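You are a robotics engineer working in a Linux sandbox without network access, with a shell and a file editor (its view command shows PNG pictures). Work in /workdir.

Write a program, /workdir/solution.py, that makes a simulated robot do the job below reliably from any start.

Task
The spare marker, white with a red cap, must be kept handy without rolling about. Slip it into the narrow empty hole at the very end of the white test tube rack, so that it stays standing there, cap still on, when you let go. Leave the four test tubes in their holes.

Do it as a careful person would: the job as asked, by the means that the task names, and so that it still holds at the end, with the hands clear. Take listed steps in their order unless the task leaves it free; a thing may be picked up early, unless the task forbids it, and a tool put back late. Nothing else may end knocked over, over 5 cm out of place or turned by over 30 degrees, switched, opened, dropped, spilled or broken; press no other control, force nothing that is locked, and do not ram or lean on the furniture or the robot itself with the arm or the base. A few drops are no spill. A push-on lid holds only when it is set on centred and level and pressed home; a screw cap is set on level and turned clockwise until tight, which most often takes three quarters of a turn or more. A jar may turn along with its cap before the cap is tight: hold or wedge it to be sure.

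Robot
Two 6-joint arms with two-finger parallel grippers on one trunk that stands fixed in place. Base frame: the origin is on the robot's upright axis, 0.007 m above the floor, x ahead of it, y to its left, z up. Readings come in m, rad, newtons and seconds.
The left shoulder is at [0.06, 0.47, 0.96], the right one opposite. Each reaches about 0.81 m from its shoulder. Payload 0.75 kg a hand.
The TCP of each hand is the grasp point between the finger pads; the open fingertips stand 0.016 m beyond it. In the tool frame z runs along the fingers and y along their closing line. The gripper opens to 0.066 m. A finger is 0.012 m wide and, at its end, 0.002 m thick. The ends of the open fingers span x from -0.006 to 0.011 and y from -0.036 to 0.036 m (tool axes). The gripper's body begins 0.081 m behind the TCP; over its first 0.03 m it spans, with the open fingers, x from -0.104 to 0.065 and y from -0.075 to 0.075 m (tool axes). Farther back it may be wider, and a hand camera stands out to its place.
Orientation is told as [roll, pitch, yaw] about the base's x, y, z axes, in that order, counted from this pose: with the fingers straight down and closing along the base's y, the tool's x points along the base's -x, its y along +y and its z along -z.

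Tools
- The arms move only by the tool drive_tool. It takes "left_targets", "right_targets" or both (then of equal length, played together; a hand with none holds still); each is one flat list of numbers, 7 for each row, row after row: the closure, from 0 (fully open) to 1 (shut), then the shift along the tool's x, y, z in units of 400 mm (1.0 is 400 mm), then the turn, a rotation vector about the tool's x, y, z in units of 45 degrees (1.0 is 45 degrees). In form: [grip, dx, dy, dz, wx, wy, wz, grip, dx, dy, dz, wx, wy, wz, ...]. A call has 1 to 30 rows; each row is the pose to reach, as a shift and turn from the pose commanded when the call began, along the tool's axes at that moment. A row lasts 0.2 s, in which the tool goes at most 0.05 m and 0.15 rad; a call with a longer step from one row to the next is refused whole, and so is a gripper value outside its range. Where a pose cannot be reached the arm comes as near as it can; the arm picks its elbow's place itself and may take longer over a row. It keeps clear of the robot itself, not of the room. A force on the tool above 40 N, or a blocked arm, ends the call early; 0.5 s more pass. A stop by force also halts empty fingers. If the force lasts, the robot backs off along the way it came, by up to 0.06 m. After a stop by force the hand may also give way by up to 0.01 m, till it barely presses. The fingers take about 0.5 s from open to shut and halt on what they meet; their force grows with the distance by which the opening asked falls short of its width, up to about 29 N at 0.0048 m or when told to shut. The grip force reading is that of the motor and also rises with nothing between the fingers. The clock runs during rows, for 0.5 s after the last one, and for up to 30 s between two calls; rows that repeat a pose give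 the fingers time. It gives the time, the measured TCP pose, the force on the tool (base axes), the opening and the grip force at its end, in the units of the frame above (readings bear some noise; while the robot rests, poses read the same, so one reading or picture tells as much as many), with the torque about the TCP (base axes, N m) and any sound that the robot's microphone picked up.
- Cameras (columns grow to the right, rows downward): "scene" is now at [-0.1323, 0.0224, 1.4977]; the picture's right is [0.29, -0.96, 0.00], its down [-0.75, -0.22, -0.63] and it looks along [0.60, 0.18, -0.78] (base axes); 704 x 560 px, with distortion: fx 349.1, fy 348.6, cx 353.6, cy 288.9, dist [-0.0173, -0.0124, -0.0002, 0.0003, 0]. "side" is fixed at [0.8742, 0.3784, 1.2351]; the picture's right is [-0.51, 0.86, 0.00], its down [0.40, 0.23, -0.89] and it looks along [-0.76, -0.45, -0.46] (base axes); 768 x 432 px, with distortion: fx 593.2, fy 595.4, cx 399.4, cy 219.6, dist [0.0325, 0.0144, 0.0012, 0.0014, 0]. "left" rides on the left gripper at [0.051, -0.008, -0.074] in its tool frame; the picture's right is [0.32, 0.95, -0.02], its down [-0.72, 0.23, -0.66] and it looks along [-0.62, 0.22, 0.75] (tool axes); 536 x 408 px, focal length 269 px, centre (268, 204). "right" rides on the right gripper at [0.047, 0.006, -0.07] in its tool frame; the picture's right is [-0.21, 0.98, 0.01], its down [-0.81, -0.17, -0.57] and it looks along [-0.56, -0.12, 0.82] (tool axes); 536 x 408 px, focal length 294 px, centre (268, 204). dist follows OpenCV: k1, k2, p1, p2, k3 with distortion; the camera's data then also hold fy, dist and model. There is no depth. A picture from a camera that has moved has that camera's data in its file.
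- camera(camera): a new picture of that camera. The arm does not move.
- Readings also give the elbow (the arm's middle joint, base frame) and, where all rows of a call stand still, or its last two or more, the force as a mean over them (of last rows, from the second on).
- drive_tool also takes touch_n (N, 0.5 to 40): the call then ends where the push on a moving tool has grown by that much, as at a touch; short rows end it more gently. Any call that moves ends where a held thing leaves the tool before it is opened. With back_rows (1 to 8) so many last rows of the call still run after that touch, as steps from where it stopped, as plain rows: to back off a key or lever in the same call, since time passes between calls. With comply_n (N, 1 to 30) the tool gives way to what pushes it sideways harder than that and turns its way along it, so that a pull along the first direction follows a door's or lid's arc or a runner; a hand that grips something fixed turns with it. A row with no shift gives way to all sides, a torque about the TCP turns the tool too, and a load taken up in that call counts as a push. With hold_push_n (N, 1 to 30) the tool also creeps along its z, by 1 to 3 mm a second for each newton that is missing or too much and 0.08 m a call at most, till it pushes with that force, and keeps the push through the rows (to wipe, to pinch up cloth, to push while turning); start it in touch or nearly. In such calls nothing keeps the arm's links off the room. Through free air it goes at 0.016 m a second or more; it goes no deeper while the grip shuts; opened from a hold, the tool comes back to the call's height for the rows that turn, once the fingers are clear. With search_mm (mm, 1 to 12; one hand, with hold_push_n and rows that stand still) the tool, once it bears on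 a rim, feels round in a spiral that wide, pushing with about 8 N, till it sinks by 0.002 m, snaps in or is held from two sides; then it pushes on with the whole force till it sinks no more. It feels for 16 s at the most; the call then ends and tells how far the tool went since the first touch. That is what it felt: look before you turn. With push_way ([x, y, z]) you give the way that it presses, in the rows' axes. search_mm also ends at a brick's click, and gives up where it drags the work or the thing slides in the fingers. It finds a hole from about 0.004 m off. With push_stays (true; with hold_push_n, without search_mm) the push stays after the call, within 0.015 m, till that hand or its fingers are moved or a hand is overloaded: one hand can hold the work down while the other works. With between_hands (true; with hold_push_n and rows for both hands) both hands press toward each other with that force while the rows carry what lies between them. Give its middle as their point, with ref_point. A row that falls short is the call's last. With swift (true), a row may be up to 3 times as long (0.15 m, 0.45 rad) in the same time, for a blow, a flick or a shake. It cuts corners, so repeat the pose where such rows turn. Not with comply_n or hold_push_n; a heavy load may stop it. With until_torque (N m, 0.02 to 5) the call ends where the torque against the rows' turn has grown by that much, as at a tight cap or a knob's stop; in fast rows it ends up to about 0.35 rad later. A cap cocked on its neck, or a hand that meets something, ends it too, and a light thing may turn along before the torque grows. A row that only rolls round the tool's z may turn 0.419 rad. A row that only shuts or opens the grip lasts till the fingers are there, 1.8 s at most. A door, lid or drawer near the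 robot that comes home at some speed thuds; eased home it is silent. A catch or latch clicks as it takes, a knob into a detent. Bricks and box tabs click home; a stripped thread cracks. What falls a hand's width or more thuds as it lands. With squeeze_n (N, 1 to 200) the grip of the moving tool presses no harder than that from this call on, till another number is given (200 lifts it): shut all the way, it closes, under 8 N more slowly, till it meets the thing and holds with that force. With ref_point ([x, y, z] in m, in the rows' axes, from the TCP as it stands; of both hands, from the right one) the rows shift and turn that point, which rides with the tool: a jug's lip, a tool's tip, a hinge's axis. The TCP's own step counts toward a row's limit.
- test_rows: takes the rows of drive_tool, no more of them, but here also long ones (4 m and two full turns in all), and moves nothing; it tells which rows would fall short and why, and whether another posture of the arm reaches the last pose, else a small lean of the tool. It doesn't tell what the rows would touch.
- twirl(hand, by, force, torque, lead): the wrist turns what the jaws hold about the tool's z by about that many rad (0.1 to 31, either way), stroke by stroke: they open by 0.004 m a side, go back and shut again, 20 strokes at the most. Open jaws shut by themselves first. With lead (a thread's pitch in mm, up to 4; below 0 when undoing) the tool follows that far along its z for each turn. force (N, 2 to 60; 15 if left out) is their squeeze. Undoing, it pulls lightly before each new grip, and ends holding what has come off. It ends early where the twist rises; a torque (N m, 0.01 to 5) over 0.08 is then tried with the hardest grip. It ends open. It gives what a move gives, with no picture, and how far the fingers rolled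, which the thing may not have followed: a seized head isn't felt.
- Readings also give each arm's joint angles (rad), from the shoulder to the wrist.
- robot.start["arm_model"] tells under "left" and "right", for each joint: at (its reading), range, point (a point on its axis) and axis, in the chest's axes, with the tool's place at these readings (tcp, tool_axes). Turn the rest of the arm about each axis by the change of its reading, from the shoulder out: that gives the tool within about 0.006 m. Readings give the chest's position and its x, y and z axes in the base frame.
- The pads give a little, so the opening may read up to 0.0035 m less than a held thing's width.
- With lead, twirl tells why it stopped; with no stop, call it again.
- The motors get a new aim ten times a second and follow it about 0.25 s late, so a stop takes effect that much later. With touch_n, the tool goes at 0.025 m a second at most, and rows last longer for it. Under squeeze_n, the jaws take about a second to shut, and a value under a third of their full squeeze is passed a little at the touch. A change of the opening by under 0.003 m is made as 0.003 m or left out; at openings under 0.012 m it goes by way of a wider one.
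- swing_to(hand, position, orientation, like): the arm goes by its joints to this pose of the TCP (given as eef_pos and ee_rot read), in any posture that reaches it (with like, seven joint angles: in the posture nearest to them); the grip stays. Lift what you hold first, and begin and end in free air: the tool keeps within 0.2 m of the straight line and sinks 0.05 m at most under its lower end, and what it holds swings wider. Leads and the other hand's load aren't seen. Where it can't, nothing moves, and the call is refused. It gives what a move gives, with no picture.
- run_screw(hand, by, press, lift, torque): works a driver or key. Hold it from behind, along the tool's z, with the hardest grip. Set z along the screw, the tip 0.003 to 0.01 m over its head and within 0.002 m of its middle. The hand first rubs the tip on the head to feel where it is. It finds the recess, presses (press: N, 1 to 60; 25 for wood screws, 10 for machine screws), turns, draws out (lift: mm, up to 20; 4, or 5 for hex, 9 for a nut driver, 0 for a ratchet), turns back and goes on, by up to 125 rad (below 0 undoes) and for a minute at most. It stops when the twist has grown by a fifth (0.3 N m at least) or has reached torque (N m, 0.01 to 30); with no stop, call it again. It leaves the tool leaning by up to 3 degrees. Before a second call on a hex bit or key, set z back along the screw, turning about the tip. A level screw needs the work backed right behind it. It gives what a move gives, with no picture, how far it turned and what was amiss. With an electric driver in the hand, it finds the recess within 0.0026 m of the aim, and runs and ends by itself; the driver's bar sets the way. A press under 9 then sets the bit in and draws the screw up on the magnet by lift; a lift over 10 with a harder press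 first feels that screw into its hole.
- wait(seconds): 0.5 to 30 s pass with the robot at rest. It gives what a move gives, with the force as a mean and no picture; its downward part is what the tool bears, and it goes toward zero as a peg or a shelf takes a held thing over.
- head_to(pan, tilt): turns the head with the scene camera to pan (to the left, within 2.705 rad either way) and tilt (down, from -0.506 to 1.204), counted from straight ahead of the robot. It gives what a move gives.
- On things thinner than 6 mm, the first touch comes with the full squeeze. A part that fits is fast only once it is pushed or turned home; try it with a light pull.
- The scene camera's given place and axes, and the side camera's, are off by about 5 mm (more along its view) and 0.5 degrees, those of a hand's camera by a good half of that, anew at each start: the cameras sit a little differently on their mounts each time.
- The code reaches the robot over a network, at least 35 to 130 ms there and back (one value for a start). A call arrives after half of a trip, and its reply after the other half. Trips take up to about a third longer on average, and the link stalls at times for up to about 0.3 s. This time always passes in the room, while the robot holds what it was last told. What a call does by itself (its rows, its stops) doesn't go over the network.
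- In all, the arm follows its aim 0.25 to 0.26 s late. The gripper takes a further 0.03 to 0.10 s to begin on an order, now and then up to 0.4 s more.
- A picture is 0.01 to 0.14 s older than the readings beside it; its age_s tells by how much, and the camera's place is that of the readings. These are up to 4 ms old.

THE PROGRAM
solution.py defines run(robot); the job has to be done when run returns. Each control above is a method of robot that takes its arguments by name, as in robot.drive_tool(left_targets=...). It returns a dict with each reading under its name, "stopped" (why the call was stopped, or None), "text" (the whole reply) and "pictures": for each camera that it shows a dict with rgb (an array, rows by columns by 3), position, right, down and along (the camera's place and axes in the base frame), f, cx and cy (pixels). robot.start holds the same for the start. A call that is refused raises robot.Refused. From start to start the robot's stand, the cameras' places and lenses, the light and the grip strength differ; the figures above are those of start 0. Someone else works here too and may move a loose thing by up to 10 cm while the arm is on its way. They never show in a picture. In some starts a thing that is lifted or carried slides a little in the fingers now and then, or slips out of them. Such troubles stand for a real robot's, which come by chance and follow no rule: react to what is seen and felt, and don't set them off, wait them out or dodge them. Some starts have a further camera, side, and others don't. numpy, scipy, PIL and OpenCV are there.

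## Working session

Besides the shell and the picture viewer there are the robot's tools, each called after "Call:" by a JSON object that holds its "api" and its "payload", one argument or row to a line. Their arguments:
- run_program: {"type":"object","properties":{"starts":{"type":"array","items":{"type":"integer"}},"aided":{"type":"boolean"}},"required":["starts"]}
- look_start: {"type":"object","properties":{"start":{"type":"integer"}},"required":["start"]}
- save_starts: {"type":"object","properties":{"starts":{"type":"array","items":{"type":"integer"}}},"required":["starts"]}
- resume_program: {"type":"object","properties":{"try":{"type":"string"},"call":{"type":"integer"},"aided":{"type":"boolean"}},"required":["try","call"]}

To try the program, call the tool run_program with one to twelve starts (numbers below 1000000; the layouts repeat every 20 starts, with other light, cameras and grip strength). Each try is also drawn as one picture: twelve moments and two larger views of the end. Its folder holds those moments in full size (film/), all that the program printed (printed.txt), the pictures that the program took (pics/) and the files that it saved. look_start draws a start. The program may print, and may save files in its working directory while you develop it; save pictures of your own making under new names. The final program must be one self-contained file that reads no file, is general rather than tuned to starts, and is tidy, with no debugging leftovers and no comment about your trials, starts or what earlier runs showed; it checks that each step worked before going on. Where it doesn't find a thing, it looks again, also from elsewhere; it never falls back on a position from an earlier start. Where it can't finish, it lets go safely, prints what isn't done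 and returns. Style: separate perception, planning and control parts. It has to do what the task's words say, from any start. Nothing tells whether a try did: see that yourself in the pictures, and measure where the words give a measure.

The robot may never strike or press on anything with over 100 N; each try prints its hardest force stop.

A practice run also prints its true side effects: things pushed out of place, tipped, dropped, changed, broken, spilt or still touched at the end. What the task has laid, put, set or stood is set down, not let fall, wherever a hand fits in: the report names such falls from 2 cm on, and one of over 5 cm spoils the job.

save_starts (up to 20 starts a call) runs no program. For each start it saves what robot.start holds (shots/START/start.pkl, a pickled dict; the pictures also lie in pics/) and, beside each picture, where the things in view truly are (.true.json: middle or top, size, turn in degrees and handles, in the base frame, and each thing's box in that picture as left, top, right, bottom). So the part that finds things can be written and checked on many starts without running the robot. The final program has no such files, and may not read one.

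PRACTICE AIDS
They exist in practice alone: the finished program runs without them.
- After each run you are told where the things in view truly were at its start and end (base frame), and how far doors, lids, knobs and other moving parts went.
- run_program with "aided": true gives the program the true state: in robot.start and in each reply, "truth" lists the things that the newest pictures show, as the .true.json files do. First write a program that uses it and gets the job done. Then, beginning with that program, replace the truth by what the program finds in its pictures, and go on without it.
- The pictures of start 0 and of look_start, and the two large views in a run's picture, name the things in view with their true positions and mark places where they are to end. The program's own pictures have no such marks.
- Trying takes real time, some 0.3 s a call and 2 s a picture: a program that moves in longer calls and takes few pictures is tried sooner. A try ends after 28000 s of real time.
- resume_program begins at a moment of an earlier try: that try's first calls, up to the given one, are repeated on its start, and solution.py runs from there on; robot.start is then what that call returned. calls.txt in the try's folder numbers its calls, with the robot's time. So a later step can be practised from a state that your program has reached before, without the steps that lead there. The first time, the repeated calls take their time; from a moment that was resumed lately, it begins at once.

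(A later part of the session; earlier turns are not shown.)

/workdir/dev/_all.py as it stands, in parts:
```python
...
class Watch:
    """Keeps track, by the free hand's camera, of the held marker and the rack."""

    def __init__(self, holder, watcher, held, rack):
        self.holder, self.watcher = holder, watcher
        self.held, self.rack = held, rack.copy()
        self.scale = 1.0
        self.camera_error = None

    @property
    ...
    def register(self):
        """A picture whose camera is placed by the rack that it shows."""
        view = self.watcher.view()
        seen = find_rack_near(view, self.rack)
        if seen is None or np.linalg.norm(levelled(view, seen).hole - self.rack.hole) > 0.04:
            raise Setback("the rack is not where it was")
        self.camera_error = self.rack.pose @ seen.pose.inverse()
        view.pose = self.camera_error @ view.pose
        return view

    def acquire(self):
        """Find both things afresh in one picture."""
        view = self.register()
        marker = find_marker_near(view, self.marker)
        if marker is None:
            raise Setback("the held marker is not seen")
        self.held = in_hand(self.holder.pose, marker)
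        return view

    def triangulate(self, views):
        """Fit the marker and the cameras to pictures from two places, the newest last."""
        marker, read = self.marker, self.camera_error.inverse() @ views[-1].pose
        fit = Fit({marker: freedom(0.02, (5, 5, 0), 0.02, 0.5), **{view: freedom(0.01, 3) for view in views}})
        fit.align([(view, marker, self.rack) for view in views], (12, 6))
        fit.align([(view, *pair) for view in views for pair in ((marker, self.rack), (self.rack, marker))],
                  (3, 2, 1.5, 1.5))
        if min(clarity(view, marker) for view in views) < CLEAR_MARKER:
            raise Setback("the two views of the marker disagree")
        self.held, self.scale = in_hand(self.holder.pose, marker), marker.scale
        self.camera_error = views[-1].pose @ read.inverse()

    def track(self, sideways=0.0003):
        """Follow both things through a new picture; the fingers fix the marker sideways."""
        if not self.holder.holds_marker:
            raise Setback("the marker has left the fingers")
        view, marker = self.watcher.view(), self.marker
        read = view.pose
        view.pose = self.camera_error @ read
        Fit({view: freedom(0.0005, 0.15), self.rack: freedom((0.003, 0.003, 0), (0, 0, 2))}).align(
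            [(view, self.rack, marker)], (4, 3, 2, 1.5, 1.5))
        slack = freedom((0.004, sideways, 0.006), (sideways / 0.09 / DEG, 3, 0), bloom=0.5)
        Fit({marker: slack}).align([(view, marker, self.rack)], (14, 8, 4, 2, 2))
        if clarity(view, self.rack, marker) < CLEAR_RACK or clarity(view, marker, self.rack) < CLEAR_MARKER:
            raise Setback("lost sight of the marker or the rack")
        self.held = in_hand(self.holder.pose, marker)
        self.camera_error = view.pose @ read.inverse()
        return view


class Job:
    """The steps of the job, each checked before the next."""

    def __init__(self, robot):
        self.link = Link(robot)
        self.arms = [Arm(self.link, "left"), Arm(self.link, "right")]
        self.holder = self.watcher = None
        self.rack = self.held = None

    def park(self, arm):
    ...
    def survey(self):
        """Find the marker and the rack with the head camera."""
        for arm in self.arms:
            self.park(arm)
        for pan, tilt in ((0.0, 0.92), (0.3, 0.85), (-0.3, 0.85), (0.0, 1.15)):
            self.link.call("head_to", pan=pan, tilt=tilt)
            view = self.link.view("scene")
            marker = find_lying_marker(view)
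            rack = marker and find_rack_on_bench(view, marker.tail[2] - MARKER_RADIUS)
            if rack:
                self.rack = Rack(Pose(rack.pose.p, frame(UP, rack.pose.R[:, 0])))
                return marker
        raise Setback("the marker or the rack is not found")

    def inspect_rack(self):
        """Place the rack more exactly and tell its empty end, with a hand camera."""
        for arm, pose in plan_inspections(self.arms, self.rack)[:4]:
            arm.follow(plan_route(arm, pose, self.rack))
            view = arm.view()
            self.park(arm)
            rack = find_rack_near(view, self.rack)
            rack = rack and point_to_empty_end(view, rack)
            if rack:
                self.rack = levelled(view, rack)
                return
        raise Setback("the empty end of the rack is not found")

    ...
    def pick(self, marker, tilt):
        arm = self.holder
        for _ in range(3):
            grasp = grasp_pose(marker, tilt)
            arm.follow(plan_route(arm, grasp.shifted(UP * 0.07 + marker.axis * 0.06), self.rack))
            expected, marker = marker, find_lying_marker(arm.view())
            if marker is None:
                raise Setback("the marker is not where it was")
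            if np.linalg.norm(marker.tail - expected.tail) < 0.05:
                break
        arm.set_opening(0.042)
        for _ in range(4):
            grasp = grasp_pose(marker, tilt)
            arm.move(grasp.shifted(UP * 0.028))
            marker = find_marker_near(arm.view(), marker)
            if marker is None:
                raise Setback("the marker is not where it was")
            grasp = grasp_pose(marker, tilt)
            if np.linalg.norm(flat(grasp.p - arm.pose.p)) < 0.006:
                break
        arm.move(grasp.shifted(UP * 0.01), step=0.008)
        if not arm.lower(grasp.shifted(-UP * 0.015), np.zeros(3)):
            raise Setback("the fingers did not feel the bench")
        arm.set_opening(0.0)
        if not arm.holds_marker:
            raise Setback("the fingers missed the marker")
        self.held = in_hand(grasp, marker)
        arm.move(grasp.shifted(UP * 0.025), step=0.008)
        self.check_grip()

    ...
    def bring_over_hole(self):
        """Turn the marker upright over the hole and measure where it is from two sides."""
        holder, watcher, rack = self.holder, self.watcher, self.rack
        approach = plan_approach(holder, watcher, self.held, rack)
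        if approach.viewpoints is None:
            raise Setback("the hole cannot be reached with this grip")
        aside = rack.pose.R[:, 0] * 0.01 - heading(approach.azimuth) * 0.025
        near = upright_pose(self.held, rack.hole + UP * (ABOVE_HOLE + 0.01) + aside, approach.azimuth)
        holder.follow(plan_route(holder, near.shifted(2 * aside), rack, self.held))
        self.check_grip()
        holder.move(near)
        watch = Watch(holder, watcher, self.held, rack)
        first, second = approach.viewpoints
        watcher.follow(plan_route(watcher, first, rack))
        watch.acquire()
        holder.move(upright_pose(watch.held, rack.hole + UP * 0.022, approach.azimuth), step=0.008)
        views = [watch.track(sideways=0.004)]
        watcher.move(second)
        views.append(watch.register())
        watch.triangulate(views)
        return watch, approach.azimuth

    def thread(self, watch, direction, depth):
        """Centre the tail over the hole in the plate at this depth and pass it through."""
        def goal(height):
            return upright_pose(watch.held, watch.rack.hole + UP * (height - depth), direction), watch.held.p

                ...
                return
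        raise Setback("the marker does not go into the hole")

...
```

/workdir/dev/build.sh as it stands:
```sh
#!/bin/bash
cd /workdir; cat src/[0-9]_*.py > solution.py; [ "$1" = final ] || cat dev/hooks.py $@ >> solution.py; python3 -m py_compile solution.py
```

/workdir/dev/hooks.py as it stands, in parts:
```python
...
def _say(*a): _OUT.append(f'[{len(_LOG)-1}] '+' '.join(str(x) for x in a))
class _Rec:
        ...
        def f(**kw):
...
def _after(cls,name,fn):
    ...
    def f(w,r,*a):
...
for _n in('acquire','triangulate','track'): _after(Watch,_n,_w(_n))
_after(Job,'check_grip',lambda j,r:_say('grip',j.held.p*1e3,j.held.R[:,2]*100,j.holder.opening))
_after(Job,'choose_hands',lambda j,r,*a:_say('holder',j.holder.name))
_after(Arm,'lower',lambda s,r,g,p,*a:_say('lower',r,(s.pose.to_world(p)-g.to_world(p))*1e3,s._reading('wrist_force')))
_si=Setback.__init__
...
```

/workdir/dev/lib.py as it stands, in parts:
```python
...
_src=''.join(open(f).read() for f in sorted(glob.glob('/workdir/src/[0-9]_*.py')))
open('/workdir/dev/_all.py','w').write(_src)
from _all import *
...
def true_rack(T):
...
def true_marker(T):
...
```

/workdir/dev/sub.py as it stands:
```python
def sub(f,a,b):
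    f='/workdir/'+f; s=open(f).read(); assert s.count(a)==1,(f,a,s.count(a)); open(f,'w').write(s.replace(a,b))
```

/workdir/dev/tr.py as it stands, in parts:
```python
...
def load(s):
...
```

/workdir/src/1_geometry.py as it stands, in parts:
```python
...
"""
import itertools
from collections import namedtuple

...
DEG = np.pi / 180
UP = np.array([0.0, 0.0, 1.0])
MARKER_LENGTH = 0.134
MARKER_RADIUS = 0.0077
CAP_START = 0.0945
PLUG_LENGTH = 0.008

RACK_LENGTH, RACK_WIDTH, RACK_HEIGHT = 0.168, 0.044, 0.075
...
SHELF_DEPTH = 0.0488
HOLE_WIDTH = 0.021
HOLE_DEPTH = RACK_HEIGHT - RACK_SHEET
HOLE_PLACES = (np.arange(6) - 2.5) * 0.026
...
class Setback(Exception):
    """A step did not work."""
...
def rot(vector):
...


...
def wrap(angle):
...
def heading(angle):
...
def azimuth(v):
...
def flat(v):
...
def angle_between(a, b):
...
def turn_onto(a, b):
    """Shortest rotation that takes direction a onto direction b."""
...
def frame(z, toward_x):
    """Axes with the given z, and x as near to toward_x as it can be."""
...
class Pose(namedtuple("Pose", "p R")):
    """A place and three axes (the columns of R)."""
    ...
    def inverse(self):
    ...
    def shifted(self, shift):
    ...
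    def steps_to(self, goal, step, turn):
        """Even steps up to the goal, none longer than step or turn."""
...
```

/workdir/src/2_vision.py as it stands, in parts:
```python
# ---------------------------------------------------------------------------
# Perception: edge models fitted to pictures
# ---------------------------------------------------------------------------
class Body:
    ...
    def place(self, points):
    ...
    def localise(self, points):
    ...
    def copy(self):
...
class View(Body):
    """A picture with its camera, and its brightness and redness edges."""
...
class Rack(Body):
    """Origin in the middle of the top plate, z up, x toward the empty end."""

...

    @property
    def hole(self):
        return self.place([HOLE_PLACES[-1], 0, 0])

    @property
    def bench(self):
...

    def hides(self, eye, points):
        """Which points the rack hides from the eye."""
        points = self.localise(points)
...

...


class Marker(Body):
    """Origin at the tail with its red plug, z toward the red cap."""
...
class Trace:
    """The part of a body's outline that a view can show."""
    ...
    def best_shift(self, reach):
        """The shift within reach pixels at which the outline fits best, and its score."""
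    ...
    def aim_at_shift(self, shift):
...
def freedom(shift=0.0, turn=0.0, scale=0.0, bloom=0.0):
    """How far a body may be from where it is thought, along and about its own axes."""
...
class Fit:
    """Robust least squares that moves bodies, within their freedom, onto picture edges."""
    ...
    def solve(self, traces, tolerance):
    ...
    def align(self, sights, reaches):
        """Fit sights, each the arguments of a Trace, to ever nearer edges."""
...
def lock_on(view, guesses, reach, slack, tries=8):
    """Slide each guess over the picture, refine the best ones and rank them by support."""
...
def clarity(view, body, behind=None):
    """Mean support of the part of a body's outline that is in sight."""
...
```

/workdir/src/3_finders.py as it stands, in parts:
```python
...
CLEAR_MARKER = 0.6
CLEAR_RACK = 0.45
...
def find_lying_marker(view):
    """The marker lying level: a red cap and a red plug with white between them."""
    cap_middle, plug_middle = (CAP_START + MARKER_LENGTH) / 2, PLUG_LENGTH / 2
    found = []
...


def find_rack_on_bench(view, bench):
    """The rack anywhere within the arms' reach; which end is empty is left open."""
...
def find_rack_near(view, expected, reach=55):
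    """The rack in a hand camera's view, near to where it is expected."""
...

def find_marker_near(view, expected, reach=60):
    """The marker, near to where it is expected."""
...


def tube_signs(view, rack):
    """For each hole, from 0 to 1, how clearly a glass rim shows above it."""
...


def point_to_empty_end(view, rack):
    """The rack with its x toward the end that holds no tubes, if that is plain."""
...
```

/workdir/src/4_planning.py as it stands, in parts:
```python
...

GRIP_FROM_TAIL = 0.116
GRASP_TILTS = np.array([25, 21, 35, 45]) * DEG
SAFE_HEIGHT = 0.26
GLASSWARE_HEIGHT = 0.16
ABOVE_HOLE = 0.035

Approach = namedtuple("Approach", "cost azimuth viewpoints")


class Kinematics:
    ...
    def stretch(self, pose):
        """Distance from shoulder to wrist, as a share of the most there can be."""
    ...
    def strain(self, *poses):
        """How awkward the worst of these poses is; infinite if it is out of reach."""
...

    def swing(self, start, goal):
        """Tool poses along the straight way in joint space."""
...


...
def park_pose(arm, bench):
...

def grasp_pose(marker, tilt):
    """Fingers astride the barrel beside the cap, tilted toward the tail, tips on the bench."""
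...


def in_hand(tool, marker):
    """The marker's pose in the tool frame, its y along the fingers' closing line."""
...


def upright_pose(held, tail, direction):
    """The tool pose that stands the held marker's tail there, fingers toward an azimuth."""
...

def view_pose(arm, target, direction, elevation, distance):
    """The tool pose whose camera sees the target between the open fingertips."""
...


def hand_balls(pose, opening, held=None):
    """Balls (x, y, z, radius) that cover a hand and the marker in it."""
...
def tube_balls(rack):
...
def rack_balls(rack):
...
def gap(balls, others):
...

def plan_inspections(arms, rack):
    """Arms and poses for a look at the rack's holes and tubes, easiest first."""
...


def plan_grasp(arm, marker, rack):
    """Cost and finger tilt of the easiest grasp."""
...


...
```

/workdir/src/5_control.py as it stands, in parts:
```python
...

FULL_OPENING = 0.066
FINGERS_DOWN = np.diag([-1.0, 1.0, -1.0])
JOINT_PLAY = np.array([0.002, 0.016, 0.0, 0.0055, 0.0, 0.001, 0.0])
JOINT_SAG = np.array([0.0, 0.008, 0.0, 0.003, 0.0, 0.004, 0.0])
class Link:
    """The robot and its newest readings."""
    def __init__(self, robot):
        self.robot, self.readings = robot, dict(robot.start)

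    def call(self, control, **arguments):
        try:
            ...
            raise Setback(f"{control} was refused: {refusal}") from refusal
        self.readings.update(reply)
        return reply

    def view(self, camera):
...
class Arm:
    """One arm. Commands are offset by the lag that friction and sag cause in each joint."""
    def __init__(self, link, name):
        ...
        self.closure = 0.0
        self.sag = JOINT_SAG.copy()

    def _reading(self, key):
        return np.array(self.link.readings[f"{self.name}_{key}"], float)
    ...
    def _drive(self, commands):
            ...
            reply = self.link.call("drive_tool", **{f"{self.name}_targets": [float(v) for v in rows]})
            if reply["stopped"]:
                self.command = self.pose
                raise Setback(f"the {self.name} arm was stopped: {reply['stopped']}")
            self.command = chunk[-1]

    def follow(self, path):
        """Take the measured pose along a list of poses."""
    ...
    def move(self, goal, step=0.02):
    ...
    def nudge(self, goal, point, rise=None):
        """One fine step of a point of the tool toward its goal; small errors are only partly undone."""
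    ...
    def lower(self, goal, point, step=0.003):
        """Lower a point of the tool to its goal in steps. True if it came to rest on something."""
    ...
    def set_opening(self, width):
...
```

```bash
cd /workdir && cp -r src src_v1 && python3 - <<'E'
import sys; sys.path.insert(0,'/workdir/dev')
from sub import sub
# ---------------- finders
s=open('src/3_finders.py').read()
a=s.index('def find_marker_near'); b=s.index('def tube_signs')
s=s[:a]+'''def find_marker_near(view, expected, hinge, turns, slack, depths=(0.0,), behind=None):
    """The marker near to where it is expected, turned about its cap and nearer or farther."""
    cap = expected.place(UP * CAP_MIDDLE)
    guesses = []
    for turn, farther in itertools.product(turns, depths):
        swing = rot(hinge * turn * DEG)
        change = Pose(cap + farther * (cap - view.pose.p) - swing @ cap, swing)
        guesses.append(Marker(change @ expected.pose, expected.scale))
    _, marker = lock_on(view, guesses, 60, slack, tries=5)[0]
    return marker if clarity(view, marker, behind) > CLEAR_MARKER else None


def find_standing_marker(view, rack):
    """The marker cap up in one of the two empty holes, on its floor or on the shelf."""
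    found = []
    for x, depth in itertools.product(HOLE_PLACES[-2:], (HOLE_DEPTH, SHELF_DEPTH)):
        marker = Marker(Pose(rack.place([x, 0, -depth]), rack.pose.R))
        fit, trace = Fit({marker: freedom((0.001, 0.001, 0.0002), (2, 2, 0), bloom=0.3)}), Trace(view, marker, rack)
        fit.solve([trace.aim_at_shift(trace.best_shift(20)[0])], 1e3)
        fit.align([(view, marker, rack)], (5, 3, 2, 2))
        if marker.stands_in(rack, x):
            found.append((clarity(view, marker, rack), marker))
    score, marker = max(found, key=lambda f: f[0], default=(0, None))
    return marker if score > CLEAR_MARKER else None


'''+s[b:]
s=s.replace("cap_middle, plug_middle = (CAP_START + MARKER_LENGTH) / 2, PLUG_LENGTH / 2","plug_middle = PLUG_LENGTH / 2").replace('cap_middle','CAP_MIDDLE')
open('src/3_finders.py','w').write(s)
sub('src/1_geometry.py','CAP_START = 0.0945\n','CAP_START = 0.0945\nCAP_MIDDLE = (CAP_START + MARKER_LENGTH) / 2\n')
sub('src/2_vision.py','''    def hides(self, eye, points):
        """Which points the marker hides''','''    def stands_in(self, rack, place):
        """Whether it passes, cap up, through the hole at this place along the rack."""
        tail, top = rack.localise(self.place([0 * UP, MARKER_LENGTH * UP]))
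        if not tail[2] < 0 < top[2]:
            return False
        crossing = tail + (top - tail) * tail[2] / (tail[2] - top[2])
        return np.abs(crossing - [place, 0, 0]).max() < HOLE_WIDTH / 2

    def seated_in(self, rack):
        return self.stands_in(rack, HOLE_PLACES[-1]) and rack.localise(self.tail)[2] < 0.008 - HOLE_DEPTH

    def hides(self, eye, points):
        """Which points the marker hides''')

# ---------------- planning
sub('src/4_planning.py','''GRIP_FROM_TAIL = 0.116
GRASP_TILTS = np.array([25, 21, 35, 45]) * DEG
SAFE_HEIGHT = 0.26
GLASSWARE_HEIGHT = 0.16
ABOVE_HOLE = 0.035
''','''GRASP_TILTS = np.array([25, 17, 35]) * DEG
FULL_OPENING = 0.066
LOOSE_OPENING = 0.038
SAFE_HEIGHT = 0.26
ABOVE_HOLE = 0.035
VIEW_PLACES = ((34 * DEG, 0.225), (38 * DEG, 0.27), (27 * DEG, 0.26), (25 * DEG, 0.32))
''')
sub('src/4_planning.py','''Approach = namedtuple("Approach", "cost azimuth viewpoints")
''','''Approach = namedtuple("Approach", "cost azimuth viewpoints")
Roles = namedtuple("Roles", "cost holder watcher tilt azimuth")
''')
s=open('src/4_planning.py').read()
a=s.index('def grasp_pose'); b=s.index('def in_hand')
s=s[:a]+'''def grip(tilt):
    """The marker's pose in the tool frame: its cap between the fingertips, which lean toward the tail."""
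    axis = np.array([np.cos(tilt), 0.0, -np.sin(tilt)])
    depth = 0.016 + 0.011 * np.tan(tilt) - MARKER_RADIUS / np.cos(tilt)
    return Pose(np.array([0.001, 0.0, depth]) - axis * CAP_MIDDLE, frame(axis, -UP))


def grasp_pose(marker, tilt):
    """The tool pose that takes a lying marker, with the fingertips on the bench."""
    return Pose(marker.tail, frame(marker.axis, UP)) @ grip(tilt).inverse()


'''+s[b:]
a=s.index('def plan_grasp'); 
s=s[:a]+'''def plan_searches(arms, rack):
    """Arms and poses for looks at the bench all round the rack, from above the glassware."""
    for arm, y, x in itertools.product(arms, (0.3, 0.15, 0.0), (0.35, 0.5)):
        target = np.array([x, np.copysign(y, arm.kinematics.shoulder[1]), rack.bench])
        poses = [view_pose(arm, target, azimuth(target - arm.kinematics.shoulder), e, 0.3 / np.sin(e))
                 for e in np.array([65, 55, 45]) * DEG]
        pose = min(poses, key=arm.kinematics.strain)
        if np.isfinite(arm.kinematics.strain(pose)):
            yield arm, pose


def grasp_cost(arm, marker, tilt, rack):
    pose = grasp_pose(marker, tilt)
    room = min(gap(hand_balls(pose.shifted(UP * h), LOOSE_OPENING), rack_balls(rack)) for h in (0, 0.04, 0.08))
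    if room < 0:
        return np.inf
    return arm.kinematics.strain(pose, pose.shifted(UP * 0.06)) + 100 * max(0.0, 0.03 - room)


def plan_viewpoints(cameras, direction, hover, seated):
    """Cost and two of the camera poses: one to triangulate from, then one to watch from the side."""
    first, last = [], []
    for cost, look, pose, balls in cameras:
        apart = abs(wrap(look - direction))
        if 40 * DEG < apart < 145 * DEG and gap(balls, hover) > 0.025:
            first.append((cost, look, pose))
            if gap(balls, seated) > 0.025:
                last.append((cost + ((apart - np.pi / 2) / (25 * DEG)) ** 2, look, pose))
    pairs = [(a[0] + b[0] + (35 * DEG / (a[1] - b[1])) ** 2, (a[2], b[2]))
             for a, b in itertools.product(first, last) if 24 * DEG < abs(a[1] - b[1]) < 61 * DEG]
    return min(pairs, key=lambda p: p[0], default=(np.inf, None))


def plan_approach(holder, watcher, held, rack):
    """From which side the hand brings the marker to the hole, and from where that is watched."""
    cameras = []
    for look, (elevation, distance) in itertools.product(np.arange(-100, 101, 5) * DEG, VIEW_PLACES):
        pose = view_pose(watcher, rack.hole, look, elevation, distance)
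        cost = 0.5 * watcher.kinematics.strain(pose) + 12 * (distance - VIEW_PLACES[0][1])
        if np.isfinite(cost) and heading(look) @ rack.pose.R[:, 0] < 0.75:
            cameras.append((cost, look, pose, hand_balls(pose, FULL_OPENING)))
    best = Approach(np.inf, None, None)
    for direction in np.arange(-85, 86, 5) * DEG:
        hover, seated = (upright_pose(held, rack.hole + UP * h, direction) for h in (ABOVE_HOLE, -HOLE_DEPTH))
        hand = hand_balls(seated, LOOSE_OPENING)
        over_tubes = max(0.0, heading(direction) @ rack.pose.R[:, 0])
        cost = 1.5 * holder.kinematics.strain(hover, seated) + 10 * over_tubes ** 2
        if cost < best.cost and gap(hand, tube_balls(rack)) > 0.01 and lowest(hand) > rack.bench + 0.015:
            coming = [hand_balls(pose, 0.016, held) for pose in (hover, waiting_pose(held, rack, direction))]
            more, viewpoints = plan_viewpoints(cameras, direction, np.vstack(coming), hand)
            if cost + more < best.cost:
                best = Approach(cost + more, direction, viewpoints)
    return best


def plan_roles(arms, marker, rack):
    """Which hand holds and which watches. A hand that cannot finish may still pass the marker on."""
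    options = []
    for (holder, watcher), tilt in itertools.product(itertools.permutations(arms), GRASP_TILTS):
        cost = 0.0 if marker.upright else grasp_cost(holder, marker, tilt, rack)
        if np.isfinite(cost):
            approach = plan_approach(holder, watcher, grip(tilt), rack)
            cost += approach.cost if marker.upright else min(approach.cost, 100.0)
            cost += 8 * abs(tilt - GRASP_TILTS[0]) + 2 * holder.failures
            options.append(Roles(cost, holder, watcher, tilt, approach.azimuth))
    return min((o for o in options if np.isfinite(o.cost)), key=lambda o: o.cost, default=None)


def plan_rest(arm, home, tilt, rack):
    """The tool pose that lays the marker down near to where it was first found."""
    options = []
    for aside in np.arange(-0.2, 0.201, 0.02):
        marker = Marker(home.pose.shifted([0.0, aside, 0.0]))
        pose = grasp_pose(marker, tilt)
        room = gap(hand_balls(pose, LOOSE_OPENING, grip(tilt)), rack_balls(rack))
        cost = grasp_cost(arm, marker, tilt, rack) + 1000 * max(0.0, 0.03 - room)
        options.append((cost + 20 * abs(pose.p[1]) + 5 * abs(aside), pose))
    return min(options, key=lambda o: o[0])[1]


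def plan_route(arm, goal, rack, held=None):
    """The lowest way to a pose that keeps well clear of the rack and the bench."""
    start, obstacles, route = arm.pose, rack_balls(rack), None
    wanted = min(0.035, *(gap(hand_balls(end, arm.opening, held), obstacles) - 0.005 for end in (start, goal)))
    for height in rack.bench + np.arange(0.13, SAFE_HEIGHT + 0.06, 0.03):
        up, over = (arm.kinematics.raised(end, height) for end in (start, goal))
        swing = arm.kinematics.swing(up, over)
        route = start.steps_to(up, 0.02, 0.1) + swing + over.steps_to(goal, 0.02, 0.1)
        balls = np.vstack([hand_balls(pose, arm.opening, held) for pose in swing])
        if gap(balls, obstacles) > wanted and lowest(balls) > rack.bench + 0.07:
            break
    return route


'''
open('src/4_planning.py','w').write(s)
sub('src/4_planning.py','''    def swing(self, start, goal):''','''    def raised(self, pose, height):
        """The pose lifted toward a height, as far as the arm reaches with ease."""
        while pose.p[2] < height - 0.005 and self.strain(pose.shifted(UP * 0.01)) < 4.5:
            pose = pose.shifted(UP * 0.01)
        return pose

    def swing(self, start, goal):''')
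sub('src/4_planning.py','''def view_pose(''','''def waiting_pose(held, rack, direction):
    """The tool pose that holds the marker upright a little short of the rack."""
    aside = rack.pose.R[:, 0] * 0.015 - heading(direction) * 0.035
    return upright_pose(held, rack.hole + UP * (ABOVE_HOLE + 0.005) + aside, direction)


def view_pose(''')
sub('src/4_planning.py','''def plan_inspections(''','''def lowest(balls):
    return np.min(balls[:, 2] - balls[:, 3])


def plan_inspections(''')
sub('src/2_vision.py','''    def stands_in(''','''    @property
    def upright(self):
        return self.axis[2] > 0.8

    def stands_in(''')

# ---------------- control
sub('src/5_control.py','FULL_OPENING = 0.066\n','')
sub('src/5_control.py','''        self.robot, self.readings = robot, dict(robot.start)
''','''        self.robot, self.readings = robot, dict(robot.start)
        self.heard_pop = False
''')
sub('src/5_control.py','''        self.readings.update(reply)
''','''        self.readings.update(reply)
        self.heard_pop |= any(line.startswith("heard") and "pop" in line for line in reply["text"].splitlines())
''')
sub('src/5_control.py','''        self.sag = JOINT_SAG.copy()
''','''        self.sag = JOINT_SAG.copy()
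        self.failures = 0
''')
sub('src/5_control.py','''            if reply["stopped"]:
                self.command = self.pose
                raise Setback(f"the {self.name} arm was stopped: {reply['stopped']}")
''','''            fell_short = "approached as far" in reply["text"] or np.linalg.norm(self.pose.p - chunk[-1].p) > 0.04
            if reply["stopped"] or fell_short:
                self.command = self.pose
                raise Setback(reply["stopped"] or f"the {self.name} arm fell short of its goal")
''')
E
cat > src/6_task.py <<'E'
# ---------------------------------------------------------------------------
# The job
# ---------------------------------------------------------------------------

ATTEMPTS = 9
HEAD_POSES = ((0.0, 0.92), (0.5, 0.85), (-0.5, 0.85), (0.0, 1.15))
SWIVELS = np.arange(-45, 20.1, 1.5)


def levelled(view, body, rack):
    """Where a body is, once the camera's lean that the rack betrays is taken out."""
    turn = turn_onto(rack.pose.R[:, 2], UP)
    return type(body)(Pose(view.pose.p - turn @ view.pose.p, turn) @ body.pose)


class Watch:
    """Keeps track, by the free hand's camera, of the held marker and the rack."""

    def __init__(self, holder, watcher, held, rack):
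        self.holder, self.watcher = holder, watcher
        self.held, self.rack = held, rack.copy()
        self.scale = 1.0
        self.camera_error = self.eye = None

    @property
    def marker(self):
        return Marker(self.holder.pose @ self.held, self.scale)

    @property
    def height(self):
        return self.marker.tail[2] - self.rack.hole[2]

    def centred(self, slack):
        marker = self.marker
        aside = np.abs(self.rack.localise(marker.tail)[:2] - [HOLE_PLACES[-1], 0]).max()
        return aside < 0.0008 * slack and angle_between(marker.axis, UP) < 1.2 * DEG * slack

    def _look(self):
        if not self.holder.holds_marker:
            raise Setback("the marker has left the fingers")
        return self.watcher.view()

    def register(self):
        """A picture whose camera is placed by the rack that it shows."""
        view = self._look()
        seen = find_rack_near(view, self.rack)
        if seen is None or np.linalg.norm(levelled(view, seen, seen).hole - self.rack.hole) > 0.04:
            raise Setback("the rack is not where it was")
        self.camera_error = self.rack.pose @ seen.pose.inverse()
        view.pose = self.camera_error @ view.pose
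        return view

    def acquire(self):
        """Find both things afresh in one picture."""
        view, expected = self.register(), self.marker
        marker = find_marker_near(view, expected, expected.pose.R[:, 1], SWIVELS,
                                  freedom(0.02, (4, 4, 0), bloom=0.5), np.arange(-0.12, 0.121, 0.03))
        if marker is None:
            raise Setback("the held marker is not seen")
        self.held = in_hand(self.holder.pose, marker)
        return view

    def triangulate(self, views):
        """Fit the marker and the cameras to pictures from two places, the newest last."""
        marker, read = self.marker, self.camera_error.inverse() @ views[-1].pose
        fit = Fit({marker: freedom(0.02, (5, 5, 0), 0.02, 0.5), **{view: freedom(0.01, 3) for view in views}})
        fit.align([(view, marker, self.rack) for view in views], (12, 6))
        fit.align([(view, *pair) for view in views for pair in ((marker, self.rack), (self.rack, marker))],
                  (3, 2, 1.5, 1.5))
        if not all(self._shows_both(view, marker) for view in views):
            raise Setback("the two views of the marker disagree")
        self.held, self.scale = in_hand(self.holder.pose, marker), marker.scale
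        self.camera_error = views[-1].pose @ read.inverse()

    def _shows_both(self, view, marker):
        return clarity(view, self.rack, marker) > CLEAR_RACK and clarity(view, marker, self.rack) > CLEAR_MARKER

    def track(self, sideways=0.0003):
        """Follow both things through a new picture; the fingers fix the marker sideways."""
        view, marker = self._look(), self.marker
        read = view.pose
        view.pose = self.camera_error @ read
        Fit({view: freedom(0.0005, 0.15), self.rack: freedom((0.003, 0.003, 0), (0, 0, 2))}).align(
            [(view, self.rack, marker)], (4, 3, 2, 1.5, 1.5))
        tail_hidden = self.rack.hides(view.pose.p, marker.place(np.outer((0, PLUG_LENGTH), UP))).all()
        slack = freedom((0.0005 if tail_hidden else 0.004, sideways, 0.006),
                        (sideways / CAP_MIDDLE / DEG, 0.3 if tail_hidden else 3, 0), bloom=0.5)
        Fit({marker: slack}).align([(view, marker, self.rack)], (14, 8, 4, 2, 2))
        if clarity(view, marker, self.rack) < 1.2 * CLEAR_MARKER:
            slid = find_marker_near(view, self.marker, marker.pose.R[:, 1], SWIVELS, slack, behind=self.rack)
            if slid and clarity(view, slid, self.rack) > clarity(view, marker, self.rack) + 0.1:
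                marker = slid
        if not self._shows_both(view, marker):
            raise Setback("lost sight of the marker or the rack")
        self.held = in_hand(self.holder.pose, marker)
        self.camera_error, self.eye = view.pose @ read.inverse(), view.pose.p
        return view

    def rests_at(self, height):
        """Correct the marker's place along the line of sight by the height at which it was felt to rest."""
        marker = self.marker
        if abs(self.height - height) < 0.003:
            sight = marker.tail - self.eye
            moved = marker.pose.shifted(sight * (height - self.height) / sight[2])
            self.held = in_hand(self.holder.pose, Marker(moved))


class Job:
    """The steps of the job, each checked before the next."""

    def __init__(self, robot):
        self.link = Link(robot)
        self.arms = [Arm(self.link, "left"), Arm(self.link, "right")]
        self.holder = self.watcher = self.tilt = None
        self.rack = self.rack_from_head = self.home = None

    def go(self, arm, goal):
        held = grip(self.tilt) if arm.holds_marker else None
        arm.follow(plan_route(arm, goal, self.rack, held) if self.rack else arm.kinematics.swing(arm.pose, goal))

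    def park(self, arm):
        bench = self.rack.bench if self.rack else max(a.pose.p[2] for a in self.arms) - SAFE_HEIGHT
        goal = park_pose(arm, bench)
        if np.linalg.norm(arm.pose.p - goal.p) > 0.06:
            self.go(arm, goal)

    def views(self):
        """Pictures of the bench from ever more places."""
        for pan, tilt in HEAD_POSES:
            self.link.call("head_to", pan=pan, tilt=tilt)
            yield self.link.view("scene")
        if "side" in self.link.robot.start["pictures"]:
            yield self.link.view("side")
        for arm, pose in plan_searches(self.arms, self.rack) if self.rack else ():
            self.go(arm, pose)
            view = arm.view()
            self.park(arm)
            yield view

    def survey(self):
        """Find the rack and the marker, be it on the bench or in the rack."""
        for arm in self.arms:
            self.park(arm)
        marker, inspected = None, False
        for view in self.views():
            marker = marker or find_lying_marker(view)
            self.home = self.home or marker
            if self.home and not inspected:
                self.rack_from_head = find_rack_on_bench(view, self.home.tail[2] - MARKER_RADIUS)
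                if self.rack_from_head:
                    marker, inspected = self.inspect_rack() or marker, True
            if marker and inspected:
                return marker
        raise Setback("the rack is not found" if marker else "the marker is not found")

    def inspect_rack(self):
        """Place the rack and tell its empty end by a hand camera; returns the marker if it stands in it."""
        seen = self.rack_from_head.pose
        along = seen.R[:, 0] * (np.sign(seen.R[:, 0] @ self.rack.pose.R[:, 0]) if self.rack else 1)
        self.rack = Rack(Pose(seen.p, frame(UP, along)))
        for arm, pose in plan_inspections(self.arms, self.rack)[:4]:
            self.go(arm, pose)
            view = arm.view()
            self.park(arm)
            rack = find_rack_near(view, self.rack)
            rack = rack and point_to_empty_end(view, rack)
            if rack:
                self.rack = levelled(view, rack, rack)
                marker = find_standing_marker(view, rack)
                return marker and levelled(view, marker, rack)
        raise Setback("the empty end of the rack is not found")

    def check_rack_unmoved(self):
        rack = find_rack_on_bench(self.link.view("scene"), self.home.tail[2] - MARKER_RADIUS)
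        if rack and np.linalg.norm(flat(rack.pose.p - self.rack_from_head.pose.p)) > 0.03:
            raise Setback("the rack has been moved")

    def close_in(self, marker, pose_for, hinge):
        """Bring the open fingers to a pose that follows from the marker, as their own camera sees it."""
        arm = self.holder
        for _ in range(4):
            arm.move(pose_for(marker))
            marker = find_marker_near(arm.view(), marker, hinge, np.arange(-20, 20.1, 1.0),
                                      freedom(0.02, (4, 4, 0), bloom=0.5), np.arange(-0.15, 0.151, 0.03))
            if marker is None:
                raise Setback("the marker is not where it was")
            if np.linalg.norm(flat(pose_for(marker).p - arm.pose.p)) < 0.006:
                return marker
        raise Setback("the marker does not lie still")

    def shut(self):
        self.holder.set_opening(0.0)
        if not self.holder.holds_marker:
            raise Setback("the fingers missed the marker")

    def pick_from_bench(self, marker):
        arm = self.holder
        for _ in range(3):
            self.go(arm, grasp_pose(marker, self.tilt).shifted(UP * 0.07 + marker.axis * 0.045))
            expected, marker = marker, find_lying_marker(arm.view())
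            if marker is None or not np.isfinite(grasp_cost(arm, marker, self.tilt, self.rack)):
                raise Setback("the marker is not where it was")
            if np.linalg.norm(marker.tail - expected.tail) < 0.05:
                break
        arm.set_opening(LOOSE_OPENING + 0.004)
        marker = self.close_in(marker, lambda m: grasp_pose(m, self.tilt).shifted(UP * 0.028), UP)
        grasp = grasp_pose(marker, self.tilt)
        arm.move(grasp.shifted(UP * 0.01), step=0.008)
        if not arm.lower(grasp.shifted(-UP * 0.015), np.zeros(3)):
            raise Setback("the fingers did not feel the bench")
        self.shut()
        arm.move(grasp.shifted(UP * 0.025), step=0.008)

    def pick_from_rack(self, marker, direction):
        """Draw the marker out of a hole in which it does not belong or is not seated."""
        def astride(marker, back=0.0):
            pose = Pose(marker.tail, frame(marker.axis, -heading(direction))) @ grip(self.tilt).inverse()
            return pose.shifted(-back * pose.R[:, 2])

        arm = self.holder
        self.go(arm, astride(marker, 0.08))
        arm.set_opening(LOOSE_OPENING)
        marker = self.close_in(marker, lambda m: astride(m, 0.035), arm.pose.R[:, 2])
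        arm.move(astride(marker), step=0.008)
        arm.nudge(astride(marker), np.zeros(3))
        self.shut()
        arm.move(arm.pose.shifted(marker.axis * (HOLE_DEPTH + ABOVE_HOLE)), step=0.006)

    def put_down(self):
        arm = self.holder
        rest = plan_rest(arm, self.home, self.tilt, self.rack)
        self.go(arm, rest.shifted(UP * 0.04))
        if not arm.lower(rest.shifted(-UP * 0.04), np.zeros(3)):
            raise Setback("the fingers did not feel the bench")
        arm.set_opening(LOOSE_OPENING)
        arm.move(rest.shifted(UP * 0.06), step=0.01)

    def bring_over_hole(self, approach):
        """Turn the marker upright, bring it over the hole and measure where it is from two sides."""
        holder, watcher, rack = self.holder, self.watcher, self.rack
        watch = Watch(holder, watcher, grip(self.tilt), rack)
        waiting = waiting_pose(watch.held, rack, approach.azimuth)
        self.go(holder, waiting.shifted(-0.05 * heading(approach.azimuth)))
        self.check_rack_unmoved()
        holder.move(waiting)
        first, second = approach.viewpoints
        self.go(watcher, first)
        watch.acquire()
        hover, seated = (upright_pose(watch.held, rack.hole + UP * h, approach.azimuth) for h in (0.022, -HOLE_DEPTH))
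        if max(holder.kinematics.stretch(hover), holder.kinematics.stretch(seated)) > 0.99:
            raise Setback("the hole cannot be reached with this grip")
        holder.move(hover, step=0.008)
        views = [watch.track(sideways=0.004)]
        watcher.move(second)
        views.append(watch.register())
        watch.triangulate(views)
        return watch

    def thread(self, watch, direction, depth):
        """Centre the tail over the hole in the plate at this depth and pass it through."""
        def goal(height):
            return upright_pose(watch.held, watch.rack.hole + UP * (height - depth), direction), watch.held.p

        for _ in range(6):
            self.holder.lower(*goal(0.009), step=0.007)
            for patience in np.arange(1, 2, 0.08):
                if watch.centred(patience) and watch.height + depth > 0.002:
                    watch.track()
                    if watch.centred(patience + 0.25):
                        break
                self.holder.nudge(*goal(0.007), rise=None if watch.height + depth < 0.004 else 0.0)
            blocked = self.holder.lower(*goal(-0.009), step=0.004)
            watch.track()
            if watch.height + depth < -0.004:
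                return
            if blocked:
                watch.rests_at(-depth)
        raise Setback("the marker does not go into the hole")

    def insert(self):
        holder = self.holder
        approach = plan_approach(holder, self.watcher, grip(self.tilt), self.rack)
        if approach.viewpoints is None:
            raise Setback("this hand cannot reach the hole")
        watch = self.bring_over_hole(approach)
        try:
            for depth in (0.0, SHELF_DEPTH):
                self.thread(watch, approach.azimuth, depth)
            floor = watch.rack.hole - UP * (HOLE_DEPTH + 0.004)
            holder.lower(upright_pose(watch.held, floor, approach.azimuth), watch.held.p)
            watch.track()
            if not watch.marker.seated_in(watch.rack):
                raise Setback("the marker is not seated")
        except Setback:
            holder.move(holder.pose.shifted(UP * max(0.0, ABOVE_HOLE - watch.height)), step=0.006)
            raise
        holder.set_opening(LOOSE_OPENING)
        holder.move(holder.pose.shifted(0.06 * UP - 0.05 * heading(approach.azimuth)), step=0.008)
        holder.set_opening(FULL_OPENING)
        self.park(self.watcher)

    def attempt(self):
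        """One round of looking and working. True if the look shows the job done."""
        marker = self.survey()
        if marker.seated_in(self.rack):
            return True
        roles = plan_roles(self.arms, marker, self.rack)
        if roles is None:
            raise Setback("no hand reaches the marker")
        _, self.holder, self.watcher, self.tilt, direction = roles
        if marker.upright:
            self.pick_from_rack(marker, direction)
        else:
            self.pick_from_bench(marker)
        self.insert()
        return False

    def free_hands(self):
        """After a setback: lay the marker down if it is held, and take both hands away."""
        if self.holder is None:
            return
        self.park(self.watcher)
        if self.holder.holds_marker:
            self.holder.failures += 1
            self.put_down()
        self.park(self.holder)
        self.holder.set_opening(FULL_OPENING)


def run(robot):
    job, trouble = Job(robot), "the result could not be confirmed"
    for _ in range(ATTEMPTS):
        try:
            if job.attempt():
                print("The marker stands in the end hole of the rack.")
                break
        except Setback as setback:
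            trouble = setback
            print("Starting again:", setback)
            for _ in range(3):
                with contextlib.suppress(Setback):
                    job.free_hands()
                    break
    else:
        print("Not done: the marker is not seen standing in the end hole;", trouble)
    if job.link.heard_pop:
        print("Not sure: a pop was heard, so the cap may have come loose.")
E
python3 - <<'E'
import sys; sys.path.insert(0,'/workdir/dev')
from sub import sub
sub('src/1_geometry.py','import itertools\n','import contextlib\nimport itertools\n')
sub('dev/hooks.py','''_after(Job,'check_grip',lambda j,r:_say('grip',j.held.p*1e3,j.held.R[:,2]*100,j.holder.opening))
_after(Job,'choose_hands',lambda j,r,*a:_say('holder',j.holder.name))
''','''_after(Job,'close_in',lambda j,r,*a:_say('holder',j.holder.name,round(j.tilt/DEG),'cl %.2f'%clarity(View(_LOG[-1][2]['pictures'][j.holder.name]),r)))
_after(Watch,'rests_at',lambda j,r,*a:_say('JAM',a))
_fs=find_standing_marker
def find_standing_marker(v,r):
    m=_fs(v,r); _say('inspect cl %.2f'%clarity(v,r),tube_signs(v,r),*((r.localise(m.tail)*1e3,'%.2f'%clarity(v,m,r)) if m else ())); return m
''')
E
cat > dev/t4.py <<'E'
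from lib import *
class Rb: pass
for s in range(20):
    st,T=load(s); rb=Rb(); rb.start=st; J=Job(rb); J.rack=rack=true_rack(T); m=true_marker(T); line=f'{s:2d} n{azimuth(rack.pose.R[:,1])/DEG:4.0f}'; t=time.time()
    for h,w in itertools.permutations(J.arms):
        h.failures=0; w.failures=1000
        r=plan_roles(J.arms,m,rack)
        if r.holder is not h: line+=' | none'; continue
        held=grip(r.tilt); a=plan_approach(h,w,held,rack)
        line+=f' | {h.name} {r.cost:.1f} tilt {r.tilt/DEG:.0f}'
        if a.viewpoints:
            line+=f' az {a.azimuth/DEG:.0f} str {h.kinematics.stretch(upright_pose(held,rack.hole+UP*.03,a.azimuth)):.2f} v '+' '.join(f'{azimuth(rack.hole-(v@w.camera).p)/DEG:.0f}/{np.linalg.norm(rack.hole-(v@w.camera).p):.2f}' for v in a.viewpoints)
    print(line,f'{(time.time()-t)/2:.1f}s')
g=grip(25*DEG); print(g.p*1e3,g.R, in_hand(grasp_pose(m,25*DEG),m).R)
E
cd dev && python3 t4.py
```

```text
 0 n   3 | left 2.9 tilt 25 az 0 str 0.73 v 40/0.32 80/0.26 | right 5.4 tilt 17 az 75 str 0.93 v -45/0.23 -5/0.23 0.5s
 1 n   1 | left 2.9 tilt 25 az 0 str 0.70 v 40/0.32 80/0.26 | right 6.0 tilt 17 az 75 str 0.93 v -45/0.23 -5/0.23 0.5s
 2 n  -1 | left 4.5 tilt 25 az 0 str 0.72 v 40/0.32 85/0.23 | right 1.3 tilt 25 az 80 str 0.87 v -45/0.23 0/0.23 0.6s
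 3 n  11 | left 4.4 tilt 25 az 10 str 0.79 v 55/0.32 90/0.32 | right 4.5 tilt 25 az 70 str 0.92 v 10/0.26 -30/0.23 0.5s
 4 n -11 | left 2.8 tilt 25 az -10 str 0.66 v 30/0.32 75/0.26 | right 7.8 tilt 17 az 70 str 0.95 v -55/0.23 -10/0.23 0.5s
 5 n  11 | none | right 1.5 tilt 25 az 85 str 0.83 v -35/0.23 0/0.23 0.3s
 6 n -13 | left 5.5 tilt 25 az -15 str 0.76 v 100/0.23 65/0.23 | right 0.4 tilt 25 az 85 str 0.80 v -60/0.23 0/0.22 0.6s
 7 n   1 | left 2.7 tilt 25 az 0 str 0.70 v 45/0.32 85/0.26 | right 2.8 tilt 25 az 75 str 0.90 v -45/0.23 -5/0.23 0.6s
 8 n  -2 | left 5.2 tilt 25 az -5 str 0.84 v 55/0.26 90/0.22 | right 0.7 tilt 25 az 80 str 0.83 v -50/0.23 -5/0.23 0.6s
 9 n -10 | left 2.4 tilt 25 az -10 str 0.64 v 30/0.32 80/0.23 | right 1.9 tilt 25 az 80 str 0.89 v -55/0.23 -5/0.23 0.6s
10 n -21 | left 5.3 tilt 25 az -20 str 0.69 v 40/0.26 80/0.23 | right 0.4 tilt 25 az 85 str 0.83 v -60/0.22 0/0.23 0.7s
11 n  -1 | left 2.6 tilt 25 az 0 str 0.68 v 45/0.32 85/0.26 | right 3.0 tilt 25 az 75 str 0.90 v -45/0.23 -5/0.22 0.6s
12 n   0 | left 2.6 tilt 25 az 0 str 0.74 v 40/0.32 85/0.23 | right 1.0 tilt 25 az 80 str 0.85 v -45/0.22 0/0.23 0.6s
13 n  -3 | left 2.3 tilt 25 az -5 str 0.65 v 35/0.32 85/0.26 | right 3.8 tilt 25 az 75 str 0.92 v -50/0.22 -5/0.23 0.6s
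14 n  15 | left 7.0 tilt 25 az 15 str 0.88 v 55/0.32 90/0.26 | right 2.6 tilt 25 az 70 str 0.89 v 15/0.26 -30/0.23 0.5s
15 n   8 | left 5.0 tilt 25 az 5 str 0.81 v 45/0.32 90/0.23 | right 0.8 tilt 25 az 85 str 0.83 v -40/0.23 5/0.23 0.6s
16 n -10 | left 1.9 tilt 25 az -10 str 0.59 v 50/0.26 90/0.26 | right 2.4 tilt 25 az 80 str 0.90 v -55/0.23 -5/0.23 0.6s
17 n   1 | left 3.3 tilt 25 az 0 str 0.68 v 40/0.32 85/0.26 | right 2.9 tilt 25 az 75 str 0.90 v -45/0.23 -5/0.23 0.6s
18 n  21 | left 4.7 tilt 25 az 20 str 0.73 v 65/0.32 95/0.32 | right 6.1 tilt 17 az 75 str 0.92 v 20/0.26 -25/0.23 0.5s
19 n  19 | left 4.4 tilt 25 az 20 str 0.77 v 60/0.32 95/0.32 | right 3.6 tilt 25 az 75 str 0.91 v 15/0.26 -25/0.22 0.5s
[-102.55    0.     60.92] [[-0.42 -0.    0.91]
 [ 0.    1.    0.  ]
 [-0.91  0.   -0.42]] [[-0.42 -0.    0.91]
 [ 0.    1.    0.  ]
 [-0.91  0.   -0.42]]
```

```bash
cd /workdir && sed -i 's/SWIVELS = np.arange(-45, 20.1, 1.5)/SWIVELS = np.arange(-18, 45.1, 1.5)/' src/6_task.py && dev/build.sh && cat > dev/d.sh <<'E'
#!/bin/bash
# brief view of dbg files
cd /workdir; for d in "$@"; do echo "== $d"; grep -v "lower False" runs/$d/dbg.txt | sed -E 's/ +/ /g; s/\[ /[/g; s/ \]/]/g; s/ sc [0-9.]+//' | cut -c1-130; done
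E
chmod +x dev/d.sh
```

```text
(no output)
```

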